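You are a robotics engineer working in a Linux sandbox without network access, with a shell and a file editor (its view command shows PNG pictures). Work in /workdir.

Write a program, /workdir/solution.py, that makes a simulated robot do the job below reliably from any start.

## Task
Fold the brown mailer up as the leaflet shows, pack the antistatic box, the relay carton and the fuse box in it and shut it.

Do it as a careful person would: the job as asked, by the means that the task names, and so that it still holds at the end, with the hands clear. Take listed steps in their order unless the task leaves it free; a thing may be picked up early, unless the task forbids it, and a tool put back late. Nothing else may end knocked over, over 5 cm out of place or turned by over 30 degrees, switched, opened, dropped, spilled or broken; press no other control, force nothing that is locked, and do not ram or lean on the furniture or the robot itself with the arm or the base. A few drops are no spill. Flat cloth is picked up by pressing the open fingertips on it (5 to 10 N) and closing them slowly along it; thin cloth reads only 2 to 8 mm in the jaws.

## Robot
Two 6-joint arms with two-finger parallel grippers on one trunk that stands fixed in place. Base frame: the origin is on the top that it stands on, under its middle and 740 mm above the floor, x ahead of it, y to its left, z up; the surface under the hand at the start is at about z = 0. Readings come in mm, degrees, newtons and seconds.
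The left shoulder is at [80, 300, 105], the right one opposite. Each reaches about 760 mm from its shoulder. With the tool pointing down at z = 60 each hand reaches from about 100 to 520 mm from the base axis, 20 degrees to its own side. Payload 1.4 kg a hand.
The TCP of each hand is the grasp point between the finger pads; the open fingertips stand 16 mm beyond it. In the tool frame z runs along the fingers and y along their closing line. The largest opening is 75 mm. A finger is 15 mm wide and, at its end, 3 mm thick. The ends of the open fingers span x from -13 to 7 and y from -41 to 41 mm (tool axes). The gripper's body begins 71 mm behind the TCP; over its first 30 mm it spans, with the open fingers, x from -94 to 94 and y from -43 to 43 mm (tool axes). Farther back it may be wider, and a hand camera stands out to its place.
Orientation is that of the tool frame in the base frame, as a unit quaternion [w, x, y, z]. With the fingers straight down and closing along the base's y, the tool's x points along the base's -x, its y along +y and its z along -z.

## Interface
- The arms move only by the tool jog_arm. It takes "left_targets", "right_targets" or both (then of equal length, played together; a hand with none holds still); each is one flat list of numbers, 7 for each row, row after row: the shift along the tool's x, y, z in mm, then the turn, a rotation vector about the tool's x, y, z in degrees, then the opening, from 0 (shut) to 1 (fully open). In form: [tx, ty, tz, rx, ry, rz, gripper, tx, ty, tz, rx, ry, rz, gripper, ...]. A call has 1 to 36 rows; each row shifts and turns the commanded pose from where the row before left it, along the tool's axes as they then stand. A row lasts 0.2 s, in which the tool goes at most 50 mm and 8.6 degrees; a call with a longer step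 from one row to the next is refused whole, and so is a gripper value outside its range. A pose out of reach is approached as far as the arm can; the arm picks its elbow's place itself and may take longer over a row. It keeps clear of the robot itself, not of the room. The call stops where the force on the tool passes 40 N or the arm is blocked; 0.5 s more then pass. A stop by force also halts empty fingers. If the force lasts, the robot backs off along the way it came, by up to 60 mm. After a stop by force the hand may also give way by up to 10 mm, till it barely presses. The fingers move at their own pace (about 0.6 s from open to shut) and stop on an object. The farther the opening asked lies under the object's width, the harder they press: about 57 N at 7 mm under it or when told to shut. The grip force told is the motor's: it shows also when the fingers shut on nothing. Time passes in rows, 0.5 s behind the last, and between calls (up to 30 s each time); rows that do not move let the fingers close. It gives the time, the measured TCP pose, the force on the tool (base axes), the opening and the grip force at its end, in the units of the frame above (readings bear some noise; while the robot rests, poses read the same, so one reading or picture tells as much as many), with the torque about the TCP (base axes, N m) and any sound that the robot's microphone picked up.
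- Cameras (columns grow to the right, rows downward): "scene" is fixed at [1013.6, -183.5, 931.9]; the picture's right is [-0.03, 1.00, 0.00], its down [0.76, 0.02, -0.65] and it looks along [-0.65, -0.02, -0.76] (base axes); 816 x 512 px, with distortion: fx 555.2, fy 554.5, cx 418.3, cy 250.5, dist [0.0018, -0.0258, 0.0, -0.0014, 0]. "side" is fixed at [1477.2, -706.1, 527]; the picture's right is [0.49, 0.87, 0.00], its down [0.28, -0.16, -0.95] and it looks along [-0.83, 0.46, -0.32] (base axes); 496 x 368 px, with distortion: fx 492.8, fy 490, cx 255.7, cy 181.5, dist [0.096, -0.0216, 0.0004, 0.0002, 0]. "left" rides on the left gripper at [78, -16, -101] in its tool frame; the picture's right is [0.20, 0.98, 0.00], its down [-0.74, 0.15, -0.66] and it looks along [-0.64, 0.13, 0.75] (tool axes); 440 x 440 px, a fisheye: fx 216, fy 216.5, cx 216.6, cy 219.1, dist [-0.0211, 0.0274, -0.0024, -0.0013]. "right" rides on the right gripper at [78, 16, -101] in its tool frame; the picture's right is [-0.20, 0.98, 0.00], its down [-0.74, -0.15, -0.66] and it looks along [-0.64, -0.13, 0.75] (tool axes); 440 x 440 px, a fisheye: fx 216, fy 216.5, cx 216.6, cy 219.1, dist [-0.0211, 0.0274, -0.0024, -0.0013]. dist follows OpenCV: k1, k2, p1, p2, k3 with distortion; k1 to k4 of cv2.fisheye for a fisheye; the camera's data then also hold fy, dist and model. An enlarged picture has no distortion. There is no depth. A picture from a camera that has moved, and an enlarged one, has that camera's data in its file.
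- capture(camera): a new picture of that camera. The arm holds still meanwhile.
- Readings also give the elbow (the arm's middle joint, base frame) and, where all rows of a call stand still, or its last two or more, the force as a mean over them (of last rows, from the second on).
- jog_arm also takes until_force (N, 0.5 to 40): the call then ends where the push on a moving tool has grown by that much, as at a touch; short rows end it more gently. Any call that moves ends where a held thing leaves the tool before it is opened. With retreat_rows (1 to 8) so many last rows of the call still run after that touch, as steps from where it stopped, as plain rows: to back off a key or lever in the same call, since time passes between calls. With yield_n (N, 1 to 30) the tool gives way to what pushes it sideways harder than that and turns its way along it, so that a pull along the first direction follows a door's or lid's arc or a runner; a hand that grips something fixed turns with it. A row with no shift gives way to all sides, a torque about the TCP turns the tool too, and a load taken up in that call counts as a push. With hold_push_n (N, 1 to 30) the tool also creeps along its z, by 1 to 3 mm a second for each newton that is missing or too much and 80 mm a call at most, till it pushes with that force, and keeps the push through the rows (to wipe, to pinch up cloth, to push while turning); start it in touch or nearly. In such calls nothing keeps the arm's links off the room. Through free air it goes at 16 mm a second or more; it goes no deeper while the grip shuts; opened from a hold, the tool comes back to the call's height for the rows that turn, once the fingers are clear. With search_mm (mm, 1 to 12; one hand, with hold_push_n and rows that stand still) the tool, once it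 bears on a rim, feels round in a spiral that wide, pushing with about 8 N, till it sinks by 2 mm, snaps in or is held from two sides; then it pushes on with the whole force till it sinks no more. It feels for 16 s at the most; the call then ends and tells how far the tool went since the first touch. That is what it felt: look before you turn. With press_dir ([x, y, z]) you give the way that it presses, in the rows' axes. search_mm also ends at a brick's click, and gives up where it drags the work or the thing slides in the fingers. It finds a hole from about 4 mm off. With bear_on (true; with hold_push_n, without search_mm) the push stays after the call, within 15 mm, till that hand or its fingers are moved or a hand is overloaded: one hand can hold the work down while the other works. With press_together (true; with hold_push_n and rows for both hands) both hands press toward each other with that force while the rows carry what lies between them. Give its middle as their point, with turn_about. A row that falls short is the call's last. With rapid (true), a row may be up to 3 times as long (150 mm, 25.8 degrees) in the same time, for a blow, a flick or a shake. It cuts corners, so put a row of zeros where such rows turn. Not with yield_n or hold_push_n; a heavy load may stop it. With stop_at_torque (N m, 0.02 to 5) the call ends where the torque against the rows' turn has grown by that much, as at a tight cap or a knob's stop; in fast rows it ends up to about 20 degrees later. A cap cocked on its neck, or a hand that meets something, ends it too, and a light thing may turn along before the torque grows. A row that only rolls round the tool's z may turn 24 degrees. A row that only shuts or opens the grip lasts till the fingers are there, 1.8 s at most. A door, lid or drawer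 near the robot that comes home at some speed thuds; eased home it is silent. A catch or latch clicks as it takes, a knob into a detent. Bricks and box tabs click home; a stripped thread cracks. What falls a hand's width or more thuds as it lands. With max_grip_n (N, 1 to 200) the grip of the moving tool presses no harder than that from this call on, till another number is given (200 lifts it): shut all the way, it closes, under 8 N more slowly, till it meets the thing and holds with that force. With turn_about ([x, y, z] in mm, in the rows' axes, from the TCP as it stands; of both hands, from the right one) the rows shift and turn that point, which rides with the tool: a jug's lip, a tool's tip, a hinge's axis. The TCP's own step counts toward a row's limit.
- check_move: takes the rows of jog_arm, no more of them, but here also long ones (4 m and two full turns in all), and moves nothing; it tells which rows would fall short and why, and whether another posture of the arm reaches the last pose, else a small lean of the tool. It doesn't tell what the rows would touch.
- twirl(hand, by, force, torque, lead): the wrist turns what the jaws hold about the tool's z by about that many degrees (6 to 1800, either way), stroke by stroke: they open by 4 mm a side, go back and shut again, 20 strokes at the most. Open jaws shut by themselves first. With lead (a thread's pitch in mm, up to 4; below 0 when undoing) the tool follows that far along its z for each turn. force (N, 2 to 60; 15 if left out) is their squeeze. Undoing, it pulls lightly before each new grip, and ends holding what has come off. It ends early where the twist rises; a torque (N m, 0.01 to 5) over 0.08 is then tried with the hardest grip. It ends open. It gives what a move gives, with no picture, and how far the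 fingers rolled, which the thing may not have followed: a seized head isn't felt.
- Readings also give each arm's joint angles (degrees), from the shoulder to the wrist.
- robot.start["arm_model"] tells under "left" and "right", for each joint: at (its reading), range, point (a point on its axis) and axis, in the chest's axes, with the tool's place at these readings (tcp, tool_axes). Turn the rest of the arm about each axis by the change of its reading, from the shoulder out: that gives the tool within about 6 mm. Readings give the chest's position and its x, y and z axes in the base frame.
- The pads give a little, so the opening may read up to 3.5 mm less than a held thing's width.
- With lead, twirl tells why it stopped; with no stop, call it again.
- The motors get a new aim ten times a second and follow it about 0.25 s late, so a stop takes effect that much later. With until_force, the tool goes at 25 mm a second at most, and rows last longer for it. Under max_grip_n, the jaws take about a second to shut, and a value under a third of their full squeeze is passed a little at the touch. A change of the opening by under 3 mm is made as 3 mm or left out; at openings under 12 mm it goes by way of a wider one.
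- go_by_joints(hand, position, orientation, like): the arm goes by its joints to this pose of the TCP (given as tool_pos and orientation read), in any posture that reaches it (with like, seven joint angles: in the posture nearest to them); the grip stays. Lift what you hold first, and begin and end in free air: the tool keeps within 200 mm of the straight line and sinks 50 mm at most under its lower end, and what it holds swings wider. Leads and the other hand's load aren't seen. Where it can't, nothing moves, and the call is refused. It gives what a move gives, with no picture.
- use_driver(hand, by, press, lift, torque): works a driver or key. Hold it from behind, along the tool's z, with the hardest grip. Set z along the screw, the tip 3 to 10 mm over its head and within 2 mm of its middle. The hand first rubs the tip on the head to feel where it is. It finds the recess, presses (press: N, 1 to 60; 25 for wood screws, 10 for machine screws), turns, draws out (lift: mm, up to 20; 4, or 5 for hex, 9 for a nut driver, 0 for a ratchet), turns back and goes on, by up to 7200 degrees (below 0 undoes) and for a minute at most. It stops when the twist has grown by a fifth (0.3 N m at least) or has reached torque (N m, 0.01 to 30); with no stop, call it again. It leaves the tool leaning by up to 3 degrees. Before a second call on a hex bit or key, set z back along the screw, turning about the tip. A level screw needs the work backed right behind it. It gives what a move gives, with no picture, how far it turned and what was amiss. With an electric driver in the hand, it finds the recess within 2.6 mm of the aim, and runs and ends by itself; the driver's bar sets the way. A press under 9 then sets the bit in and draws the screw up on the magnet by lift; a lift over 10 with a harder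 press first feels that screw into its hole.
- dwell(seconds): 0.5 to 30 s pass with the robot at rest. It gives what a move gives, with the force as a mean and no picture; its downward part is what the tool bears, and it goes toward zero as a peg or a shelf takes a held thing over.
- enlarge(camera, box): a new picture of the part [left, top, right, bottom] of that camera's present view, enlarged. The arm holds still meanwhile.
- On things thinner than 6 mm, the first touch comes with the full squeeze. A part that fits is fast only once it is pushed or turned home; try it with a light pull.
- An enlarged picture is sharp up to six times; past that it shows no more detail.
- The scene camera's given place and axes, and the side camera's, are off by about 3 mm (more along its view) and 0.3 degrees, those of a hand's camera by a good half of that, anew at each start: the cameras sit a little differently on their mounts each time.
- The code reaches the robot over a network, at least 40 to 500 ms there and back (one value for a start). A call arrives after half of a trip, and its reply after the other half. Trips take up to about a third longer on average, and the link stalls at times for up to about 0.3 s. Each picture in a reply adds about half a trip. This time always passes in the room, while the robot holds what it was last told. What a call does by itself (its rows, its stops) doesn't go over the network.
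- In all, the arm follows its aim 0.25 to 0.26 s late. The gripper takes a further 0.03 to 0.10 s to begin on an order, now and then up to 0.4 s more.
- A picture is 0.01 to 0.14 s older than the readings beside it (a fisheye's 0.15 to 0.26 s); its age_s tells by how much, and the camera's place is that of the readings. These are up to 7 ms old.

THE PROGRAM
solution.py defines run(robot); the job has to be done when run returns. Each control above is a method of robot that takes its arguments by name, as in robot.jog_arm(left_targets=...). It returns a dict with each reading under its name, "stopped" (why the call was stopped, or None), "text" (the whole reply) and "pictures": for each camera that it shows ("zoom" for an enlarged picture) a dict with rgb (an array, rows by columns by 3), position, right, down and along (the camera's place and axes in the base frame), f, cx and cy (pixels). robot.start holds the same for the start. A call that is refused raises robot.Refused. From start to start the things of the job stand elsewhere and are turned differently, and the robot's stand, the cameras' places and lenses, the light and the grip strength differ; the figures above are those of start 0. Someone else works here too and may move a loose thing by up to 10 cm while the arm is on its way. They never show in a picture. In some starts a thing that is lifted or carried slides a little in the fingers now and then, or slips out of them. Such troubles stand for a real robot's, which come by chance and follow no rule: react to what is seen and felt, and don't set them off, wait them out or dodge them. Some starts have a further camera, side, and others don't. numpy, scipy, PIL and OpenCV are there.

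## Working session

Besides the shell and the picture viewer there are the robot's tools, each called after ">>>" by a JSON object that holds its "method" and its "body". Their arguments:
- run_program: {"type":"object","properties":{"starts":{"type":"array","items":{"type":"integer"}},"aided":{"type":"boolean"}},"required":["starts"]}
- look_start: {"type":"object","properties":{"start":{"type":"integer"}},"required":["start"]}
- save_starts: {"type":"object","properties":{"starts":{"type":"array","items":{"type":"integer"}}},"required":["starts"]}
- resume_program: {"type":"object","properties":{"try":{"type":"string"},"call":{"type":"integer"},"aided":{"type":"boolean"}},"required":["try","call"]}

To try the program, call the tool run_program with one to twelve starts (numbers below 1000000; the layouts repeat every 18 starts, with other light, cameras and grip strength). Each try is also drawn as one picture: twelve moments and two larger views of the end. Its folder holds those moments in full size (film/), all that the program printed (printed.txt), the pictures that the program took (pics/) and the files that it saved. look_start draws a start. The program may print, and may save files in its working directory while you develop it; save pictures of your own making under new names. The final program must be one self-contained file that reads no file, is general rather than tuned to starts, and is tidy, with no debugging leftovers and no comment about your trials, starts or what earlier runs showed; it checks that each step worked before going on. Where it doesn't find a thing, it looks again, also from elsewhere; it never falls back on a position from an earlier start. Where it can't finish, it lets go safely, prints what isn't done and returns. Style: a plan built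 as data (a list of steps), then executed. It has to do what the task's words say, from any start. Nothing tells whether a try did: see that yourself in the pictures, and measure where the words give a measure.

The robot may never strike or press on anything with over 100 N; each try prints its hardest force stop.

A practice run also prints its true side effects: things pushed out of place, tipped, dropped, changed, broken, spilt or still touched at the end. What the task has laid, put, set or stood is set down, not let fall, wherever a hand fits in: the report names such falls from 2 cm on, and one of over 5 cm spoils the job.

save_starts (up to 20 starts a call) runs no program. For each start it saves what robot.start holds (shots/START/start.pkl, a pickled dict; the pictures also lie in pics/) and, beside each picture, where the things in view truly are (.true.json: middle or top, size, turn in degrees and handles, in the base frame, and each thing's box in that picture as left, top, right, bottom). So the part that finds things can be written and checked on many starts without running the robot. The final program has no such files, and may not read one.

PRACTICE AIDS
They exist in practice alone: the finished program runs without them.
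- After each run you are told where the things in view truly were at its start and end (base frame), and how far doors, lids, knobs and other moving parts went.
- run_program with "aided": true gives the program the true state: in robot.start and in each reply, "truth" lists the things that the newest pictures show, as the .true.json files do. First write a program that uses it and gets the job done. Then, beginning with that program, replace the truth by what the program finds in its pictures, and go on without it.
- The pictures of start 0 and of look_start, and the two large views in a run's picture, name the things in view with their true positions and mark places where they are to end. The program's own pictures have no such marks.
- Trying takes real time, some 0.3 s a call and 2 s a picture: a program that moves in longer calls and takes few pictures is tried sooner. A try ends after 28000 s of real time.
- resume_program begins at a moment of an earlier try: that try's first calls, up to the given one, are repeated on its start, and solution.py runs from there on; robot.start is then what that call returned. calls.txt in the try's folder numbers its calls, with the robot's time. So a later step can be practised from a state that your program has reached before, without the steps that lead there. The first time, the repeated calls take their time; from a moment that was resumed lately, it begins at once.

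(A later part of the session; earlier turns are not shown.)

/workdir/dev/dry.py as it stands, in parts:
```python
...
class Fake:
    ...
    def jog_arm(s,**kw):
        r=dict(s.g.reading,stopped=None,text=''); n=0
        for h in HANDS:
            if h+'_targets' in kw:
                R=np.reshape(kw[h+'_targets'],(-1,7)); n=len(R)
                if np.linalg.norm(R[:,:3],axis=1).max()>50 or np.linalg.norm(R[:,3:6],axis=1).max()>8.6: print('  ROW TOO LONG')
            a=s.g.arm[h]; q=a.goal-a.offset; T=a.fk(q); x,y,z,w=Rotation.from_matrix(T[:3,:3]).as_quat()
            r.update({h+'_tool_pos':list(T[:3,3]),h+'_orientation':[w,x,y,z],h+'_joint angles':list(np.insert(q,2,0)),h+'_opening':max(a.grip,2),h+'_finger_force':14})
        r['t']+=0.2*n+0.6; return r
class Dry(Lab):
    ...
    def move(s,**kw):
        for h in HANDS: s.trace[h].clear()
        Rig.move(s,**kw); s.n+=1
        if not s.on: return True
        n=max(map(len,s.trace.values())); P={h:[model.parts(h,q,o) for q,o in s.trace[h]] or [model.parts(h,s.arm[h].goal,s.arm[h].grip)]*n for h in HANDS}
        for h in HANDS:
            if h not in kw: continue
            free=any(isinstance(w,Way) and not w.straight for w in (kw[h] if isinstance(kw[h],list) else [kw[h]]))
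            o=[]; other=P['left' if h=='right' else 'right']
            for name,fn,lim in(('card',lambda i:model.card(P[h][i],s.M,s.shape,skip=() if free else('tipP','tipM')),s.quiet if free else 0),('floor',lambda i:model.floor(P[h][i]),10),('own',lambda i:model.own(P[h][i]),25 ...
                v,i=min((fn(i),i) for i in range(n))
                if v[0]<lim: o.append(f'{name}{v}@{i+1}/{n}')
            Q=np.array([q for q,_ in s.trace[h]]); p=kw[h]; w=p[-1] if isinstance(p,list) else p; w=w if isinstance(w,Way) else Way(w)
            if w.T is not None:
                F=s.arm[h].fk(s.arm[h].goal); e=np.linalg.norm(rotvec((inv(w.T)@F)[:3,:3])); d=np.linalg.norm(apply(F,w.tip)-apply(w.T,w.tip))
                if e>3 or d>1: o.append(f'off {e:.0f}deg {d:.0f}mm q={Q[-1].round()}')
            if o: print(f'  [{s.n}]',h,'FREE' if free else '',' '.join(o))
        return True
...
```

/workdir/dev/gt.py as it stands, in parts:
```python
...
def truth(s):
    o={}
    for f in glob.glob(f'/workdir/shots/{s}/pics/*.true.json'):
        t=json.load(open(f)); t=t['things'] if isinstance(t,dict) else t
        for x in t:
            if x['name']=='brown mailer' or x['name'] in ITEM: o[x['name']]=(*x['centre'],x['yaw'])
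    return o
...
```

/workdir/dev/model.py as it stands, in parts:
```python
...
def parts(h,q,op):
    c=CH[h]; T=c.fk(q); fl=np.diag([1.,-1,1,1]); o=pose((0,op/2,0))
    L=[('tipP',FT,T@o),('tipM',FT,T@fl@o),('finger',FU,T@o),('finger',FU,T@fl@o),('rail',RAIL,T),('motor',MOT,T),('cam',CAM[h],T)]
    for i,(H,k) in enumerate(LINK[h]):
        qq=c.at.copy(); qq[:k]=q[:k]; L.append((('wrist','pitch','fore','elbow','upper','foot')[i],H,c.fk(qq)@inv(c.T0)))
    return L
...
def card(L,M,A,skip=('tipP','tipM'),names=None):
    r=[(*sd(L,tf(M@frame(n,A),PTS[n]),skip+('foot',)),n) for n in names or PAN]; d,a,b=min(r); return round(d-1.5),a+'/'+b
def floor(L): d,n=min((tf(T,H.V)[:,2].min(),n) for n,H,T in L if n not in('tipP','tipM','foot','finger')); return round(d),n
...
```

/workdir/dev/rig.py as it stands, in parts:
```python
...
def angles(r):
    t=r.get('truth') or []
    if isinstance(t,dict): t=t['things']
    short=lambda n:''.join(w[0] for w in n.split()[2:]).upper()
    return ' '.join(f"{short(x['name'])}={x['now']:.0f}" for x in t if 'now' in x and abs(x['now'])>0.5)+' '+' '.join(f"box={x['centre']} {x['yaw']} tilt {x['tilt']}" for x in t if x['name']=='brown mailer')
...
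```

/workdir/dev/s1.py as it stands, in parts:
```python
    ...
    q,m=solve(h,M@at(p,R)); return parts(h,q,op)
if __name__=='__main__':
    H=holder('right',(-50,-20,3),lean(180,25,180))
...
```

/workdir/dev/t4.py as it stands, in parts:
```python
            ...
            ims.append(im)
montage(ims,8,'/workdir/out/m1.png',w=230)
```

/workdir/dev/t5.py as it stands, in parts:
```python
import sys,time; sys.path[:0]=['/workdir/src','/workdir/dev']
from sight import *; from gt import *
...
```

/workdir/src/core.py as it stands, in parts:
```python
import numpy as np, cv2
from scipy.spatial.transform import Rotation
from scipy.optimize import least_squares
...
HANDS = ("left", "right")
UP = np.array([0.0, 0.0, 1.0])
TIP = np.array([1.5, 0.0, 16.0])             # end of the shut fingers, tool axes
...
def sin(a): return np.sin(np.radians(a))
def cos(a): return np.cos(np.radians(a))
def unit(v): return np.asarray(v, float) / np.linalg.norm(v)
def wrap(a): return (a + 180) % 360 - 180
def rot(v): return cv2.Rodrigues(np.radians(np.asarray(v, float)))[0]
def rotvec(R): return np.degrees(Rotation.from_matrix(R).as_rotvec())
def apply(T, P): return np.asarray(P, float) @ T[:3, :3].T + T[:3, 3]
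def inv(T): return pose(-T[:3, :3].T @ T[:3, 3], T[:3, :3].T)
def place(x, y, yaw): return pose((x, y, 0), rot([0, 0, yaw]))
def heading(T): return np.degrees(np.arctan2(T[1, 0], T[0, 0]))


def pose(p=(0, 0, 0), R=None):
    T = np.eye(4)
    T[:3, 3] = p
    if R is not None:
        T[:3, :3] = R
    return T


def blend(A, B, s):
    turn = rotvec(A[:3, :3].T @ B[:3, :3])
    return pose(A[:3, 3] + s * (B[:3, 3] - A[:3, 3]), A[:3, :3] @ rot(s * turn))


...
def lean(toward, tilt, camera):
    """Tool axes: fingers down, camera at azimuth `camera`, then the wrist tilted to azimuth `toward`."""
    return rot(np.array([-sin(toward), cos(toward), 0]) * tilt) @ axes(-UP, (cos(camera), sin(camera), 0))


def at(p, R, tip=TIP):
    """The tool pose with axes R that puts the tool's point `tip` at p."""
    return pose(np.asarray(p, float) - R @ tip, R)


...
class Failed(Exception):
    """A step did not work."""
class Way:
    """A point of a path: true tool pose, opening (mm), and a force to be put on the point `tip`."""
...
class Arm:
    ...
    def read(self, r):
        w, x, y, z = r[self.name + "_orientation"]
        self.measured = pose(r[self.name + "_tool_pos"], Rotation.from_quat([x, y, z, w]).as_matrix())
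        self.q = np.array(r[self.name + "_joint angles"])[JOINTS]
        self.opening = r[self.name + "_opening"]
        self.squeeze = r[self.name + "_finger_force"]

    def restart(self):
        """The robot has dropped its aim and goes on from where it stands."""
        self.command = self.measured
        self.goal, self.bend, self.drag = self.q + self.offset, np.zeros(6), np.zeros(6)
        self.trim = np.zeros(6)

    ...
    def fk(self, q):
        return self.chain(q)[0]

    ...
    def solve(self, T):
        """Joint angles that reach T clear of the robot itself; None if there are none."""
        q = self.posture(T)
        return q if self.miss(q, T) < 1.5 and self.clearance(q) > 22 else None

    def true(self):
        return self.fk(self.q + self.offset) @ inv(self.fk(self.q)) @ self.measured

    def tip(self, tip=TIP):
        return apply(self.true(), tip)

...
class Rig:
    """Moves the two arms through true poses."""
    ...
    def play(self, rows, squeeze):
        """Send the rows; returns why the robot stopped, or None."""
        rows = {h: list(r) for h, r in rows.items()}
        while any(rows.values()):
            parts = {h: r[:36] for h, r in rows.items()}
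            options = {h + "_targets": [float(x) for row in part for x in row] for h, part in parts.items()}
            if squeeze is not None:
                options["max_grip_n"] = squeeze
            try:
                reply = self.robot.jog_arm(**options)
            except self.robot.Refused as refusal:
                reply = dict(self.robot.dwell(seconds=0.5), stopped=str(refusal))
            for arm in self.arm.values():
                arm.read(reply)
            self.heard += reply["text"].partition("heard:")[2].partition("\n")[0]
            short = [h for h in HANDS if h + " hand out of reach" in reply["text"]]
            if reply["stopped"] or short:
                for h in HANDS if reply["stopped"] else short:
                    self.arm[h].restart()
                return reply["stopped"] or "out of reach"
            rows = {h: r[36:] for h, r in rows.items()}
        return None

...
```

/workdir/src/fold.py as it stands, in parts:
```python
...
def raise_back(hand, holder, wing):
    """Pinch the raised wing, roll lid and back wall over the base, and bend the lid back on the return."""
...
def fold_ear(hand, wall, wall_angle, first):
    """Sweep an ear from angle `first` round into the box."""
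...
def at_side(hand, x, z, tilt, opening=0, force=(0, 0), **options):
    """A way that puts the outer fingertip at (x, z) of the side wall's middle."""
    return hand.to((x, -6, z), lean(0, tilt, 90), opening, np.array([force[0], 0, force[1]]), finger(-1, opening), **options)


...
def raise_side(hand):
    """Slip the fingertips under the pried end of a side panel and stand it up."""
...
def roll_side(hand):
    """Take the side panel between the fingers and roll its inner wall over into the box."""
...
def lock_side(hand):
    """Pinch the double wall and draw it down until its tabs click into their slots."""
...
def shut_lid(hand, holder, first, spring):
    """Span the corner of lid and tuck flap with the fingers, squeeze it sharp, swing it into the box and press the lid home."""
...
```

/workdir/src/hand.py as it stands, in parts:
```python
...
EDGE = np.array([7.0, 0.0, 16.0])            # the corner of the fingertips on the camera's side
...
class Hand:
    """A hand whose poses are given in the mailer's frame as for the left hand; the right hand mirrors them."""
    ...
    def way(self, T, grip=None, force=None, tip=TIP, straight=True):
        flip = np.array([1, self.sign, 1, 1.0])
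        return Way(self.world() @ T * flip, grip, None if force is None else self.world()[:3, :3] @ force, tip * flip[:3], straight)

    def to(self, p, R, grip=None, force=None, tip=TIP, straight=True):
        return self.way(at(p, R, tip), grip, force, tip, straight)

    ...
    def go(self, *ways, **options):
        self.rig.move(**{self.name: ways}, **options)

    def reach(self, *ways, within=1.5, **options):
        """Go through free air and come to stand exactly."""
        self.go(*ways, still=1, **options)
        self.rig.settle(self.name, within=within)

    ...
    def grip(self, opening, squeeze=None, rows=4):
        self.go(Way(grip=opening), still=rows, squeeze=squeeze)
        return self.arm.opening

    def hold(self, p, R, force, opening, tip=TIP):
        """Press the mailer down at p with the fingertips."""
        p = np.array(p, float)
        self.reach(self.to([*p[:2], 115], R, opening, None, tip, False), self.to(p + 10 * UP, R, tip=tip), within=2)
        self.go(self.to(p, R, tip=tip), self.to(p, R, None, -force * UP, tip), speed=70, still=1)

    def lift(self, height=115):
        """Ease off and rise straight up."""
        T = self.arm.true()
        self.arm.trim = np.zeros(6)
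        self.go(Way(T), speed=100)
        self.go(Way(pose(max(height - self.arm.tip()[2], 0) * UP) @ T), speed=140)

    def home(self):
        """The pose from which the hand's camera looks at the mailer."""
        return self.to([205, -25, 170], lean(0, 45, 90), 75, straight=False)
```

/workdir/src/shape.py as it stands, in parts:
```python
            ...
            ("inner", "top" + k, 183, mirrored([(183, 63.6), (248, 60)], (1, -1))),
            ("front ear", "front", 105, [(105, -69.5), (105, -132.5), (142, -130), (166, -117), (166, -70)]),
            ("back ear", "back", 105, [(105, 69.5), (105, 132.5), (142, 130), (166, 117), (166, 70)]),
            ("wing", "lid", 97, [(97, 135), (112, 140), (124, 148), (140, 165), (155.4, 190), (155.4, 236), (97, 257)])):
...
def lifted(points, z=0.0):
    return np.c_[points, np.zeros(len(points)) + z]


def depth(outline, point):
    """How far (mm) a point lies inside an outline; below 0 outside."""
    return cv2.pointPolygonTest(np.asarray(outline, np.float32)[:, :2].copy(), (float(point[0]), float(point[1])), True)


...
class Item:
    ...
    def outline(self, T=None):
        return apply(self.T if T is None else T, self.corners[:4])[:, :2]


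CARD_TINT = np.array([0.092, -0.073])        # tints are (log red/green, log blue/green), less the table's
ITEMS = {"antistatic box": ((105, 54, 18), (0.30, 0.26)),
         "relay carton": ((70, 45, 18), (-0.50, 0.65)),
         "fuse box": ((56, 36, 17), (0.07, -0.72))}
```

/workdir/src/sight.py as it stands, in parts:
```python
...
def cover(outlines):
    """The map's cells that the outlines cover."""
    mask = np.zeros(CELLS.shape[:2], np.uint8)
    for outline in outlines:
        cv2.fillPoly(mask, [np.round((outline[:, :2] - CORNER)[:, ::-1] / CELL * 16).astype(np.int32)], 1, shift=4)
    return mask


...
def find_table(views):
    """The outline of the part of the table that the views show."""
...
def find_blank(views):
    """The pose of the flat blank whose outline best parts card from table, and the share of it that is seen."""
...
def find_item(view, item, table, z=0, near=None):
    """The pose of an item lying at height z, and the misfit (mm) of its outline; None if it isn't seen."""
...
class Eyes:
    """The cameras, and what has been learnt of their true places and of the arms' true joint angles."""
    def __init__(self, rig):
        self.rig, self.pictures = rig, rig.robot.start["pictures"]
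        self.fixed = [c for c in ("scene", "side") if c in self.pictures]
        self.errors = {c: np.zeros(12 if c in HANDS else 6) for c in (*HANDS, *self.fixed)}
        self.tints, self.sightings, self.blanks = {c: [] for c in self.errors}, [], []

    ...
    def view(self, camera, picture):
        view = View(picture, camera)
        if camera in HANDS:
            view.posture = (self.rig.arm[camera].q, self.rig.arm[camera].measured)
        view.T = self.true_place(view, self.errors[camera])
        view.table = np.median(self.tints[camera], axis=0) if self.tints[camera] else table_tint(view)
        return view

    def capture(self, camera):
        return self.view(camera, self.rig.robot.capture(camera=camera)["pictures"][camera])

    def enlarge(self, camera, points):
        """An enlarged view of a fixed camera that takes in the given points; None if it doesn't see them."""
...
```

```bash
cd /workdir; cat > src/job.py <<'E'
from fold import *


# ---------------------------------------------------------------- the job

STAGES = ((388, 65, 82), (290, 32, 90), (358, 35, 90))      # x, y, yaw of the mailer, worked left of the middle
SLOTS = {"antistatic box": (31, 26), "relay carton": (-48, -30), "fuse box": (42, -32)}     # X toward the packing hand
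LANES = ((2, (295, -15), 50), (1, (50, -175), 55), (0, (185, 200), 45), (2, (190, 110), 35))   # stage, place, radius


def bearing(v):
    return np.degrees(np.arctan2(v[1], v[0]))


def grasp(flip, pitch):
    """The tool's pose in an item's frame: closing across its width, the wrist pitched toward the camera."""
    return at((0, 0, 3.5 + 6 * abs(sin(pitch))), lean(flip, pitch, flip))


class Job:
    def __init__(self, robot):
        self.rig = Rig(robot)
        self.eyes = Eyes(self.rig)
        self.hands = {h: Hand(self, h) for h in HANDS}
        self.items = [Item(name, *spec) for name, spec in ITEMS.items()]
        self.M = self.table = self.packer = None
        self.angles = dict.fromkeys(PANELS, 0.0)
        self.stage = -1

    def note(self, *args):
        pass

    # ---- finding things

    def survey(self):
        """Find blank, table and items, and choose where to work."""
        views = [self.eyes.capture("scene")]
        self.M, share = find_blank(views)
        if share < 0.6:
            self.rig.move(**{h: [Way(at((240, 420 * s, 130), lean(180, 10, 180)), straight=False)] for h, s in zip(HANDS, (1, -1))})
            views += [self.eyes.capture(c) for c in self.eyes.fixed]
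            self.M, share = find_blank(views)
            if share < 0.5:
                raise Failed("the flat mailer is nowhere to be seen")
        views = self.calibrate(((300, 150, 140, 0), (380, 160, 120, 50), (270, 190, 170, -45)))
        self.table = find_table([v for v in views if v.camera == "scene"])
        if self.table is None:
            raise Failed("the table is not to be seen")
        self.packer = self.hands["right"]
        for item in self.items:
            if not self.spot(item, views):
                self.search(item)
        away = -1 if np.mean([item.T[1, 3] for item in self.items]) > self.M[1, 3] else 1
        self.packer = self.hands["right" if away > 0 else "left"]
        support = lambda s: min(depth(self.table, p) for p in apply(self.stages(s)[2], [(100, -20, 0), (-100, -20, 0), (0, -60, 0)]))
        side = away if support(away) > min(5, support(-away)) else -away
        self.places = self.stages(side)
        self.near, self.far = (self.hands[h] for h in HANDS[::side])

    @staticmethod
    def stages(side):
        return [place(x, side * y, 90 + side * (yaw - 90)) for x, y, yaw in STAGES]

    def calibrate(self, stations):
        """Look at the flat blank from several sides, and learn from that where it and the hands truly are."""
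        middle, views = apply(self.M, (0, 40, 0)), []
        for x, y, z, roll in stations:
            ways = {}
            for h, s in zip(HANDS, (1, -1)):
                p = np.array([x, s * np.clip(s * middle[1] + y, -50, 400), z])
                tilt = np.degrees(np.arctan2(np.linalg.norm((p - middle)[:2]), z + 60))
                ways[h] = [Way(at(p, lean(bearing(p - middle), min(tilt, 55), 180 + s * roll)), 75, straight=False)]
            self.rig.move(still=1, **ways)
            views += [self.eyes.capture(c) for c in (*HANDS, "scene")]
        M, share = find_blank(views[-1:])
        if share > 0.6 and np.linalg.norm(apply(M, (0, 40, 0)) - middle) > 35:
            self.M = M
            raise Failed("the mailer has been moved")
        views += [v for v in (self.eyes.enlarge(c, apply(self.M, lifted(1.1 * BLANK))) for c in self.eyes.fixed) if v]
        self.M = self.eyes.calibrate(views, self.M)
        return views

    def spot(self, item, views, z=0, near=None):
        """Take the item's pose from the view that shows it best."""
        found = [f for f in (find_item(v, item, self.table, z, near) for v in views) if f and f[1] < 4.5]
        if found:
            item.T = min(found, key=lambda f: f[1])[0]
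        return bool(found)

    def search(self, item):
        hand = self.packer
        for x, y, toward, tilt in ((300, 300, 180, 10), (380, 380, 160, 35), (220, 420, 180, 5), (380, 200, 150, 35), (230, 190, 110, 25)):
            s = hand.sign
            hand.go(Way(at((x, s * y, 150), lean(s * toward, tilt, 180)), 75, straight=False), still=1)
            if self.spot(item, [self.eyes.capture(c) for c in (hand.name, *self.eyes.fixed)]):
                return
        raise Failed(f"the {item.name} is nowhere to be seen")

    def look(self, expected=None):
        """Stand both hands off and measure where the mailer lies and how its creases stand."""
        self.rig.move(still=1, **{h: [hand.home()] for h, hand in self.hands.items()})
        views = [self.eyes.capture(h) for h in HANDS]
        extent = apply(self.M, [(x, y, z) for x in (-260, 260) for y, z in ((-150, 0), (150, 0), (150, 260 if self.angles["back"] > 30 else 0))]
                       + [(0, 330 * (self.angles["back"] < 30), 0)])
        views += [v for v in (self.eyes.enlarge(c, extent) for c in self.eyes.fixed) if v]
        self.measure(views, expected or {})
        return views

    # ---- moving things about

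    def room(self, item):
        """For each cell of the table, how far it is from where this item would be in the way."""
        taken = [other.outline() for other in self.items if other is not item]
        for A, B in zip([self.M] + self.places[self.stage + 1:], self.places[self.stage + 1:] + [None]):
            taken += [apply(blend(A, A if B is None else B, s), lifted(BLANK)) for s in np.linspace(0, 1, 12)]
        for stage, (x, y), radius in LANES:
            if stage >= self.stage:
                taken += [apply(self.places[stage], lifted(arc(s * x, y, radius, 0, 330, 12))) for s in (1, -1)]
        taken += [np.array(arc(x, y, radius, 0, 330, 12)) for x, y, radius in ((0, 0, 60), (60, 300, 70), (60, -300, 70))]
        taken += [np.array([(25, y), (95, y), (95, 2 * y), (25, 2 * y)]) for y in (200, -200)]
        free = cv2.dilate(cover([self.table]), np.ones((3, 3))) & (1 - cover(taken))
        return cv2.distanceTransform(free, cv2.DIST_L2, 5) * CELL

    @staticmethod
    def margin(item, room, x, y, yaw):
        """The least room round the item and the fingers beside it, if it lay at (x, y, yaw)."""
        length, width = item.size[:2] / 2
        points = [(a * length, b * width) for a in (-1, -0.5, 0, 0.5, 1) for b in (-1, 0, 1)] + [(0, width + 6), (0, -width - 6)]
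        cells = (np.stack([x, y], -1)[..., None, :] + apply(place(0, 0, yaw), lifted(points))[:, :2] - CORNER) / CELL
        cells = np.clip(np.round(cells).astype(int), 0, np.array(room.shape) - 1)
        return room[cells[..., 0], cells[..., 1]].min(-1)

    def grasps(self, T, pitches):
        """The grasps by which the packing hand can take up an item that lies at T."""
        for pitch in pitches:
            for flip in (0, 180):
                if self.can_reach(T @ grasp(flip, pitch)):
                    yield grasp(flip, pitch)

    def can_reach(self, T):
        return all(self.packer.arm.solve(pose(z * UP) @ T) is not None for z in (0, 45))

    def is_ready(self, item):
        """Out of the mailer's way, and lying so that it can be packed."""
        return self.margin(item, self.room(item), *item.T[:2, 3], heading(item.T)) > 7 and any(True for _ in self.grasps(item.T, [20]))

    def parking(self, item, held):
        """A free place where an item that is held by grasp `held` can be set down and taken up again."""
        room, shoulder = self.room(item), self.packer.arm.points[0, :2]
        x, y = CELLS[::2, ::2, 0].ravel(), CELLS[::2, ::2, 1].ravel()
        radius = np.hypot(x - shoulder[0], y - shoulder[1])
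        x, y, radius = (v[(radius > 150) & (radius < 470) & (x > 100)] for v in (x, y, radius))
        options = []
        for yaw in range(0, 360, 15):
            camera = wrap(yaw + heading(held) - np.degrees(np.arctan2(y - shoulder[1], x - shoulder[0])) - 180)
            margin = self.margin(item, room, x, y, yaw)
            score = np.minimum(margin, 26) - 0.03 * np.abs(radius - 300) - 0.05 * np.maximum(np.abs(camera) - 55, 0)
            options += [(score[i], x[i], y[i], yaw) for i in np.flatnonzero((margin > 12) & (np.abs(camera) < 95))]
        tried = []
        for _, *spot in sorted(options, reverse=True):
            if all(np.abs(np.subtract(spot, old)).max() > 20 for old in tried):
                tried.append(spot)
                if self.can_reach(place(*spot) @ held) and any(True for _ in self.grasps(place(*spot), [20])):
                    return place(*spot)
                if len(tried) > 25:
                    break
        return None

    def approach(self, item, choose):
        """Hover over the item as `choose` says, and look again until it lies where it was thought to."""
        hand = self.packer
        for _ in range(4):
            held = choose()
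            if held is None:
                return None
            before = item.T
            hand.reach(Way(pose(55 * UP) @ before @ held, 75, straight=False), within=2.5)
            if not self.spot(item, [self.eyes.capture(hand.name)], near=before[:3, 3]):
                hand.lift(150)
                self.search(item)
            turn = wrap(heading(item.T) - heading(before))
            item.T = item.T @ place(0, 0, 180 * (abs(turn) > 90))
            if np.linalg.norm(item.T[:3, 3] - before[:3, 3]) < 15 and abs(wrap(heading(item.T) - heading(before))) < 12:
                return held
        raise Failed(f"the {item.name} doesn't keep its place")

    def pick(self, item, held, height):
        hand, T = self.packer, item.T @ held
        hand.reach(Way(pose(24 * UP) @ T, min(75, item.size[1] + 26)))
        hand.reach(Way(T), speed=80)
        hand.grip(0, 25, 6)
        self.check_held(item)
        hand.go(Way(pose(25 * UP) @ T), Way(pose(height * UP) @ T), speed=120)
        self.check_held(item)

    def check_held(self, item):
        if abs(self.packer.arm.opening - item.size[1] + 1) > 5:
            raise Failed(f"the {item.name} is not in the fingers")

    def put(self, item, T, opening, height):
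        """Lower the tool to pose T, let the item go and rise."""
        hand = self.packer
        hand.reach(Way(pose(12 * UP) @ T), speed=100)
        self.check_held(item)
        hand.go(Way(T, force=-1.0 * UP), speed=40, still=2)
        hand.grip(item.size[1] + opening, 200)
        hand.go(Way(T), Way(T @ pose((0, 0, -height))), speed=100)

    def set_aside(self, item):
        """Carry the item to a free place; False if there is none for it yet."""
        def choose():
            for held in self.grasps(item.T, (20, 0, 35, -15)):
                goal[:] = [self.parking(item, held)]
                if goal[0] is not None:
                    return held

        goal = []
        held = self.approach(item, choose)
        if held is None:
            return False
        self.pick(item, held, 55)
        item.T = goal[0]
        self.packer.go(Way(pose(55 * UP) @ item.T @ held, straight=False))
        self.put(item, item.T @ held, 22, 60)
        return True

    def draw_near(self, item):
        """Press on an item that can't be grasped where it lies, and draw it toward the middle of the arm's reach."""
        def choose():
            out = item.T[:2, 3] - hand.arm.points[0, :2]
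            tilt = np.interp(np.linalg.norm(out), (150, 300, 450, 620), (-25, 10, 20, 50))
            return inv(item.T) @ at(apply(item.T, item.size[2] * UP), lean(bearing(-out), tilt, bearing(-out)))

        hand = self.packer
        held = self.approach(item, choose)
        T, start = item.T @ held, item.T[:3, 3]
        others = [other for other in self.items if other is not item]

        def worth(shift):
            path = [start + s * shift for s in np.linspace(0.2, 1, 5)]
            room = min(min(depth(self.table, p), np.linalg.norm(p) - 80, *(-depth(o.outline(), p) for o in others)) for p in path)
            radius = np.linalg.norm((start + shift - hand.arm.points[0])[:2])
            return min(room - item.size[0] / 2, 10) - 0.3 * max(abs(radius - 330) - 100, 0) - 0.02 * np.linalg.norm(shift)

        shift = max((d * np.array([cos(a), sin(a), 0]) for a in range(0, 360, 15) for d in (60, 100, 140, 180)), key=worth)
        hand.reach(Way(pose(12 * UP) @ T, 14))
        hand.go(Way(T), Way(T, force=-6 * UP), speed=50, still=1)
        hand.go(Way(pose(shift) @ T, force=2 * unit(shift) - 6 * UP), speed=70, still=1)
        hand.lift(75)
        item.T = pose(shift) @ item.T

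    def clear_one(self, items):
        """Deal with one of the items that isn't ready."""
        waiting = [item for item in items if not self.is_ready(item)]
        for item in waiting:
            if self.set_aside(item):
                return
        stuck = [item for item in waiting if not any(True for _ in self.grasps(item.T, (20, 0, 35, -15)))]
        if stuck:
            self.draw_near(stuck[0])
        elif not any(self.set_aside(item) for item in self.items[::-1] if item not in waiting):
            raise Failed("there is no free place on the table")

    def press_points(self, goal):
        """Two points of the mailer, and tool axes, by which the hands can slide it to `goal`."""
        path = [blend(self.M, goal, s) for s in (0, 0.25, 0.5, 0.75, 1)]
        flat = self.angles["back"] < 30
        points = [(x, y, 3) for x in range(-210, 211, 30) for y in range(-105, 300, 30) if depth(BLANK, (x, y)) > 27] if flat else \
                 [(x, 0, 3) for x in (-145, -125, -85, 85, 125, 145)]
        points = np.array([p for p in points if all(depth(self.table, q) > 12 and np.linalg.norm(q) > 170 for q in (apply(M, p) for M in path))])
        tracks, usable = np.array([apply(M, points) for M in path]), {}
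        for h in HANDS:
            radius = np.linalg.norm((tracks - self.rig.arm[h].points[0])[..., :2], axis=-1)
            usable[h] = np.flatnonzero((radius.min(0) > 215) & (radius.max(0) < 500))
        score = lambda i, j: min((tracks[:, i, 1] - tracks[:, j, 1]).min(), 290) - 0.3 * np.linalg.norm((points[i] + points[j]) / 2 - (0, 20, 3))
        for pair in sorted(((i, j) for i in usable["left"] for j in usable["right"]), key=lambda pair: -score(*pair))[:15]:
            if (tracks[:, pair[0], 1] - tracks[:, pair[1], 1]).min() < 165:
                continue
            choice = {}
            for h, i, s in zip(HANDS, pair, (1, -1)):
                arm = self.rig.arm[h]
                out = (tracks[:, i] - arm.points[0])[:, :2]
                tilt = np.interp(np.linalg.norm(out, axis=1).max(), (300, 500), (8, 25))
                R = lean(bearing(-out[2]), tilt, bearing(-out[2])) if flat else lean(90 * s, 20, 90 * s + 8 * s)
                if all(arm.solve(at(p, R)) is not None for p in tracks[::2, i]):
                    choice[h] = (points[i], R)
            if len(choice) == 2:
                return choice
        return None

    def slide(self, stage):
        """Press on the mailer with both hands and slide it to the place of this stage, or as far as they can."""
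        for share in (1, 0.7, 0.45, 0.25):
            goal = blend(self.M, self.places[stage], share)
            choice = self.press_points(goal)
            if choice:
                break
        else:
            raise Failed("the hands can't slide the mailer from where it lies")
        start, move, force = self.M, self.rig.move, 9
        on = lambda h, M, shift=0: at(apply(M, choice[h][0]) + shift, choice[h][1])
        move(still=1, **{h: [Way(on(h, start, 110 * UP), 0, straight=False), Way(on(h, start, 14 * UP))] for h in HANDS})
        move(speed=50, still=1, **{h: [Way(on(h, start)), Way(on(h, start), force=-force * UP)] for h in HANDS})
        lag = lambda h, M: (apply(M, choice[h][0]) - self.rig.arm[h].tip()) * (1, 1, 0)
        off = {h: -lag(h, start) for h in HANDS}
        push = {h: 0.35 * force * unit(lag(h, goal) + off[h] + 1e-6) - force * UP for h in HANDS}
        move(speed=70, still=1, **{h: [Way(on(h, blend(start, goal, s), off[h]), force=push[h]) for s in (0.02, 0.25, 0.5, 0.75, 1)] for h in HANDS})
        extra = dict.fromkeys(HANDS, 0)
        for _ in range(3):
            left = {h: lag(h, goal) + off[h] for h in HANDS}
            if max(np.linalg.norm(v) for v in left.values()) < 3:
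                break
            extra = {h: extra[h] + left[h] for h in HANDS}
            move(speed=40, still=1, **{h: [Way(on(h, goal, off[h] + extra[h]), force=push[h])] for h in HANDS})
        now = {h: self.rig.arm[h].true() for h in HANDS}
        move(speed=100, **{h: [Way(now[h], force=-force * UP), Way(now[h]), Way(pose(105 * UP) @ now[h])] for h in HANDS})
        self.M, self.stage = goal, stage - (share < 1)

    def is_at(self, stage, within=14):
        return np.linalg.norm(apply(inv(self.M) @ self.places[stage], [(-150, 0, 0), (150, 0, 0)]) - [(-150, 0, 0), (150, 0, 0)], axis=1).max() < within

    def pack(self, item):
        """Take the item up and lay it in its place in the box, the wrist leaning away from the nearest wall."""
        hand, (x, y) = self.packer, SLOTS[item.name]
        held = self.approach(item, lambda: next(self.grasps(item.T, [20]), None))
        if held is None:
            return self.clear_one([item])
        self.pick(item, held, 110)
        roll = 15 * np.sign(y)
        T = pose((x, y, 3 + item.size[1] / 2 * sin(15)), rot([roll, 0, 0])) @ grasp(0, 20)
        over = lambda p: hand.way(pose(p, T[:3, :3]) @ pose(-TIP))
        hand.go(hand.to((205, -25, 125), lean(0, 25, 0), straight=False))
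        self.check_held(item)
        hand.reach(over((x + 8, 0.3 * y, 105)))
        self.check_held(item)
        hand.go(hand.way(T @ pose((0, 0, -30))), speed=80)
        self.put(item, hand.way(T).T, 9, 55)
        hand.go(over((x + 25, 0, 115)), hand.to((205, -25, 140), lean(0, 35, 20)))
        item.T = self.M @ pose((hand.sign * x, y, 3))

    def is_packed(self, item):
        corners = apply(inv(self.M), lifted(item.outline()))
        return np.abs(corners[:, 0]).max() < 93 and corners[:, 1].min() > -60 and corners[:, 1].max() < 68

    # ---- the steps that fold

    def hold_floor(self, hand):
        hand.hold((45, -12, 3), lean(0, 18, 0), 20, 36)

    def hold_rim(self, hand):
        hand.hold((103, -38, 71), lean(0, 62, 0), 22, 36, EDGE)

    def other(self, hand):
        return self.near if hand is self.far else self.far

    def ear(self, hand, wall):
        self.hold_floor(self.other(hand))
        fold_ear(hand, wall, self.angles[wall], self.angles[wall + " ear" + hand.side])
        self.other(hand).lift()

    def side(self, hand):
        self.hold_floor(self.other(hand))
        if self.angles["outer" + hand.side] < 25:
            raise_side(hand)
        else:
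            hand.go(at_side(hand, 190, 100, 70, straight=False))
        roll_side(hand)
        self.rig.heard = ""
        lock_side(hand)
        self.other(hand).lift()

    def on_lid(self, hand, action):
        self.hold_rim(self.other(hand))
        action(hand, self.angles["lid"] + self.angles["back"] - 89)
        self.other(hand).lift()

    def shut(self):
        self.hold_rim(self.near)
        shut_lid(self.far, self.near, self.angles["lid"] + self.angles["back"] - 89, self.angles["tuck"])

    def let_go(self):
        """After a mishap: open the fingers and draw both hands up and away."""
        for hand in self.hands.values():
            try:
                hand.arm.restart()
                hand.grip(min(75, hand.arm.opening + 25), 200, 3)
                hand.go(Way(hand.arm.true() @ pose((0, 0, -30))), speed=80)
                hand.lift()
            except Failed:
                continue
E
cat > src/plan.py <<'E'
from job import *


# ---------------------------------------------------------------- the plan

class Step:
    """`act` is repeated until `done`. `creases` gives (least, usual, most) degrees for the creases that it works on."""

    def __init__(self, name, act, *args, creases=None, done=None, tries=3, look=True):
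        self.name, self.act, self.args, self.creases, self.check, self.tries, self.look = name, act, args, creases or {}, done, tries, look

    def done(self, job):
        return all(low <= job.angles[c] <= high for c, (low, _, high) in self.creases.items()) and (not self.check or self.check())


def make_plan(job):
    near, far = job.near, job.far
    plan = [
        Step("set the things aside", job.clear_one, job.items, done=lambda: all(map(job.is_ready, job.items)), tries=10, look=False),
        Step("slide the blank in front of the robot", job.slide, 0, done=lambda: job.is_at(0), tries=5),
        Step("measure it there", job.measure_flat, done=lambda: job.measured, look=False),
        Step("pry up a lid wing", pry, near, (-155.4, 207), (-1, 0), (0, -1), 60, creases={"wing" + far.side: (17, 27, 60)}),
        Step("raise the back wall", lambda: raise_back(far, near, job.angles["wing" + far.side]),
             creases={"back": (70, 83, 100), "lid": (-40, -14, 15), "back ear+": (-180, -38, 180), "back ear-": (-180, -38, 180),
                      "wing" + far.side: (-180, 6, 180)}),
        Step("draw the mailer near", job.slide, 1, done=lambda: job.is_at(1)),
        Step("pry up the front wall", pry, near, (60, -134), (0, -1), (1, 0), 30, creases={"front": (7, 10, 120)}),
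        Step("raise the front wall", raise_front, near, far,
             creases={"front": (80, 92, 110), "front ear+": (-180, -41, 180), "front ear-": (-180, -41, 180)}),
        Step("push the mailer out", job.slide, 2, done=lambda: job.is_at(2)),
    ]
    for hand in (far, near):
        k = hand.side
        plan += [
            Step("pry up a side panel", pry, hand, (250, -35), (1, 0), (0, 1), 40, creases={"inner" + k: (8, 13, 120)}),
            Step("fold a back ear in", job.ear, hand, "back", creases={"back ear" + k: (60, 77, 120)}),
            Step("fold a front ear in", job.ear, hand, "front", creases={"front ear" + k: (60, 77, 120)}),
            Step("roll a side wall over and lock it", job.side, hand,
                 creases={"outer" + k: (82, 90, 98), "top" + k: (-180, 80, 180), "inner" + k: (60, 100, 130),
                          "front ear" + k: (-180, 90, 180), "back ear" + k: (-180, 90, 180)}),
        ]
    plan += [Step("pack the " + item.name, job.pack, item, done=partial(job.is_packed, item), tries=5) for item in job.items]
    plan += [
        Step("crease a lid wing", job.on_lid, near, crease_wing, creases={"wing" + near.side: (84, 92, 115)}),
        Step("crease the tuck flap", job.on_lid, far, crease_tuck, creases={"tuck": (40, 57, 100)}),
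        Step("crease a lid wing", job.on_lid, far, crease_wing, creases={"wing" + far.side: (84, 92, 115)}),
        Step("shut the lid", job.shut, creases={"lid": (84, 91, 100), "tuck": (75, 89, 105)}),
    ]
    return plan


def carry_out(job, step):
    for _ in range(step.tries):
        if step.done(job):
            return
        try:
            step.act(*step.args)
        except Failed as trouble:
            print(f"{step.name}: {trouble}")
            job.let_go()
        if step.look:
            job.look({crease: usual for crease, (_, usual, _) in step.creases.items()})
    if not step.done(job):
        raise Failed(step.name)
E
python3 - <<'E'
s=open('/workdir/src/core.py').read()
s=s.replace("import numpy as np, cv2\n","from functools import partial\nimport numpy as np, cv2\n"); open('/workdir/src/core.py','w').write(s)
s=open('/workdir/src/job.py').read()
s=s.replace('''    def spot(self, item''','''    def measure_flat(self):
        self.calibrate(((330, 150, 120, 0), (400, 170, 110, 55), (300, 230, 90, -50), (260, 140, 160, 60), (400, 260, 100, 10)))
        self.measured = True

    def spot(self, item''').replace("self.stage = -1\n","self.stage, self.measured = -1, False\n")
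open('/workdir/src/job.py','w').write(s)
E
cat > dev/sim.py <<'E'
"""offline: perfect arms and perfect sight; reports clearances with the detailed hull model"""
import sys,time,copy; sys.path[:0]=['/workdir/src']; sys.path.append('/workdir/dev')
from plan import *; import gt, model
np.set_printoptions(suppress=True,precision=1,linewidth=200)
OLD=lambda A:{k.replace('front ear','fear').replace('back ear','bear'):v for k,v in A.items()}
class Fake:
    class Refused(Exception): pass
    def __init__(s,n): s.start=gt.start(n); s.t=0; s.width=2
    def jog_arm(s,**kw):
        r=dict(stopped=None,text='')
        for h in HANDS:
            if h+'_targets' in kw:
                R=np.reshape(kw[h+'_targets'],(-1,7)); n=len(R)
                if np.linalg.norm(R[:,:3],axis=1).max()>50 or np.linalg.norm(R[:,3:6],axis=1).max()>8.6: print('  ROW TOO LONG',np.linalg.norm(R[:,:3],axis=1).max(),np.linalg.norm(R[:,3:6],axis=1).max())
            a=s.job.rig.arm[h]; q=a.goal-a.offset; T=a.fk(q); x,y,z,w=Rotation.from_matrix(T[:3,:3]).as_quat()
            r.update({h+'_tool_pos':list(T[:3,3]),h+'_orientation':[w,x,y,z],h+'_joint angles':list(np.insert(q,2,0)),h+'_opening':max(a.grip,s.width),h+'_finger_force':14})
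        s.t+=0.2*n+0.6; return r
class Sim(Job):
    def __init__(s,n,report=True,jitter=0):
        f=Fake(n); f.job=s; Job.__init__(s,f); s.n=n; s.report=report; s.trace={h:[] for h in HANDS}; s.count=0; s.tag=''; s.jit=jitter
        for h in HANDS:
            def row(q,bend,a=s.rig.arm[h],h=h): s.trace[h].append((q,a.grip)); return Arm.row(a,q,bend)
            s.rig.arm[h].row=row
        s.rig.move=s.move; s.eyes.capture=lambda c:s.v; s.eyes.enlarge=lambda *a:None; s.eyes.calibrate=lambda v,M:s.M
        s.v=s.eyes.view('scene',f.start['pictures']['scene']); s.T=gt.truth(n)
    def spot(s,item,views,z=0,near=None):
        if item.T is None: x,y,z,a=s.T[item.name]; item.T=place(x+s.jit*np.random.randn(),y+s.jit*np.random.randn(),a)
        return True
    def pick(s,item,*a): s.rig.robot.width=item.size[1]; Job.pick(s,item,*a)
    def put(s,*a): Job.put(s,*a); s.rig.robot.width=2
    def measure(s,views,expected): s.angles.update(expected)
    def look(s,expected=None): s.angles.update(expected or {}); Job.look(s,expected)
    def note(s,tag,*a):
        s.tag=tag; w=tag.split(); k=a[0].side if a else ''
        if w[0]=='tuck': s.angles['tuck']=min(57,int(w[1]))
        if w[0]=='wing': s.angles['wing'+k]=min(90,int(w[1])+30)
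        if w[0]=='front' and w[1]!='ear': s.angles['front']=min(90,int(w[1])+5)
        if w[1:2]==['ear']: s.angles[w[0]+' ear'+k]=min(77,int(w[2])+10)
        if w[0]=='back' and w[1]!='ear': s.angles.update(back=int(w[1]),lid=int(w[2]))
        if w[0]=='lid' and len(w)>1: s.angles['lid']=int(w[1])
        if w[0]=='raised': s.angles['outer'+k]=50
        if w[0]=='again': s.angles.update({'outer'+k:90,'top'+k:80,'inner'+k:100})
    def move(s,**kw):
        for h in HANDS: s.trace[h].clear()
        Rig.move(s.rig,**kw); s.count+=1
        if not s.report or s.M is None: return
        A=s.rig.arm; n=max(map(len,s.trace.values())); I=sorted({*range(0,n,2),n-1}); P={h:{i:model.parts(h,*(s.trace[h][i] if s.trace[h] else (A[h].goal,A[h].grip))) for i in I} for h in HANDS}
        for h in HANDS:
            if h not in kw: continue
            free=any(not w.straight for w in kw[h]); o=[]; other=P['left' if h=='right' else 'right']; shape=OLD(s.angles)
            for name,fn,lim in(('card',lambda i:model.card(P[h][i],s.M,shape,skip=('tipP','tipM')),8 if free else 0),('floor',lambda i:model.floor(P[h][i]),10),('own',lambda i:model.own(P[h][i]),25),('other',lambda i:model.gap(P[h][i],other[i]+model.MAST),22)):
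                v,i=min((fn(i),i) for i in I)
                if v[0]<lim: o.append(f'{name}{v}@{i+1}/{n}')
            w=kw[h][-1]
            if w.T is not None:
                F=A[h].fk(A[h].goal); e=np.linalg.norm(rotvec((inv(w.T)@F)[:3,:3])); d=np.linalg.norm(apply(F,w.tip)-apply(w.T,w.tip))
                if e>5 or d>1.5: o.append(f'off {e:.0f}deg {d:.0f}mm q={A[h].goal.round()}')
            if o: print(f'  [{s.count} {s.tag}]',h[0],'FREE' if free else '',' '.join(o).replace("'",''))
def play(n,first=0,last=99,report=True,jitter=0):
    j=Sim(n,report and first==0,jitter); j.survey(); P=make_plan(j)
    for i,st in enumerate(P[:last+1]):
        j.report=report and i>=first; j.rig.robot.width=66 if st.act is pry else 2; j.tag=''
        if j.report: print(i,st.name,f't={j.rig.robot.t:.0f}')
        carry_out(j,st)
    return j
if __name__=='__main__': play(*map(int,sys.argv[1:]))
E
cat > dev/t6.py <<'E'
from sim import *
ims=[]
for n in range(18):
    t0=time.time(); log=[]
    for name in('set_aside','draw_near','slide'):
        def wrapf(f,name=name):
            def g(s,x):
                r=f(s,x); log.append(name[:4]+':'+(x.name[0] if name!='slide' else str(s.stage))+('-' if r is False else '')); return r
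            return g
        setattr(Sim,name,wrapf(getattr(Job,name)))
    j=Sim(n,False); j.survey(); P=make_plan(j); it0=[i.outline() for i in j.items]; M0=j.M; room=j.room(None)
    try: carry_out(j,P[0]); carry_out(j,P[1]); ok='ok'
    except Failed as e: ok='FAIL '+str(e)
    print(n,ok,j.near.name,' '.join(log),f'{time.time()-t0:.0f}s')
    im=cv2.cvtColor(((room>0)*120+60).astype(np.uint8),cv2.COLOR_GRAY2BGR); px=lambda P:[np.round((P[:,:2]-CORNER)[:,::-1]/CELL).astype(np.int32)]
    cv2.polylines(im,px(apply(M0,lifted(BLANK))),True,(0,140,255))
    for o,i in zip(it0,j.items): cv2.polylines(im,px(o),True,(255,255,255)); cv2.fillPoly(im,px(i.outline()),(0,0,255))
    im=im[80:285,60:350].copy(); cv2.putText(im,str(n),(3,14),0,0.5,(0,255,255),1); ims.append(im)
cv2.imwrite('/workdir/out/m1.png',np.vstack([np.hstack(ims[i:i+6]) for i in range(0,18,6)]))
E
cd dev; python3 t6.py
```

```text
0 ok right set_:r set_:f slid:0 5s
1 FAIL set the things aside left set_:a set_:r set_:f- set_:r set_:f- set_:r set_:f- set_:r set_:f- set_:r set_:f- set_:r set_:f- set_:r set_:f- set_:r set_:f- set_:r 11s
2 ok left set_:a set_:r set_:f slid:0 5s
3 ok left set_:a set_:r set_:f slid:0 5s
4 ok right set_:a- set_:r set_:a- set_:f set_:a- draw:a set_:a slid:0 6s
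5 ok right set_:a set_:r- set_:f set_:r- draw:r set_:r slid:-1 slid:0 6s
6 ok left set_:a set_:r set_:f slid:0 5s
7 ok left set_:a set_:r set_:f slid:0 5s
8 ok right set_:a- set_:r set_:a- draw:a set_:a slid:0 5s
9 ok right set_:a set_:r- set_:f set_:r- draw:r slid:0 6s
10 ok left set_:a set_:r set_:f slid:0 5s
11 ok right set_:a set_:r set_:f slid:0 6s
12 FAIL set the things aside left set_:a set_:r set_:f- set_:r set_:f- set_:r set_:f- set_:r set_:f- set_:r set_:f- set_:r set_:f- set_:r set_:f- set_:r set_:f- set_:r 10s
13 ok right set_:a set_:r set_:f slid:0 5s
14 FAIL set the things aside left set_:a set_:r set_:f- set_:r set_:f- set_:r set_:f- set_:r set_:f- set_:r set_:f- set_:r set_:f- set_:r set_:f- set_:r set_:f- set_:r 9s
15 FAIL set the things aside left set_:a set_:r- set_:f set_:r- set_:f set_:r- set_:f set_:r- set_:f set_:r- set_:f set_:r- set_:f set_:r- set_:f set_:r- set_:f set_:r- set_:f 9s
16 ok left set_:a set_:r set_:f slid:0 5s
17 ok left set_:a set_:r set_:f slid:0 5s
```

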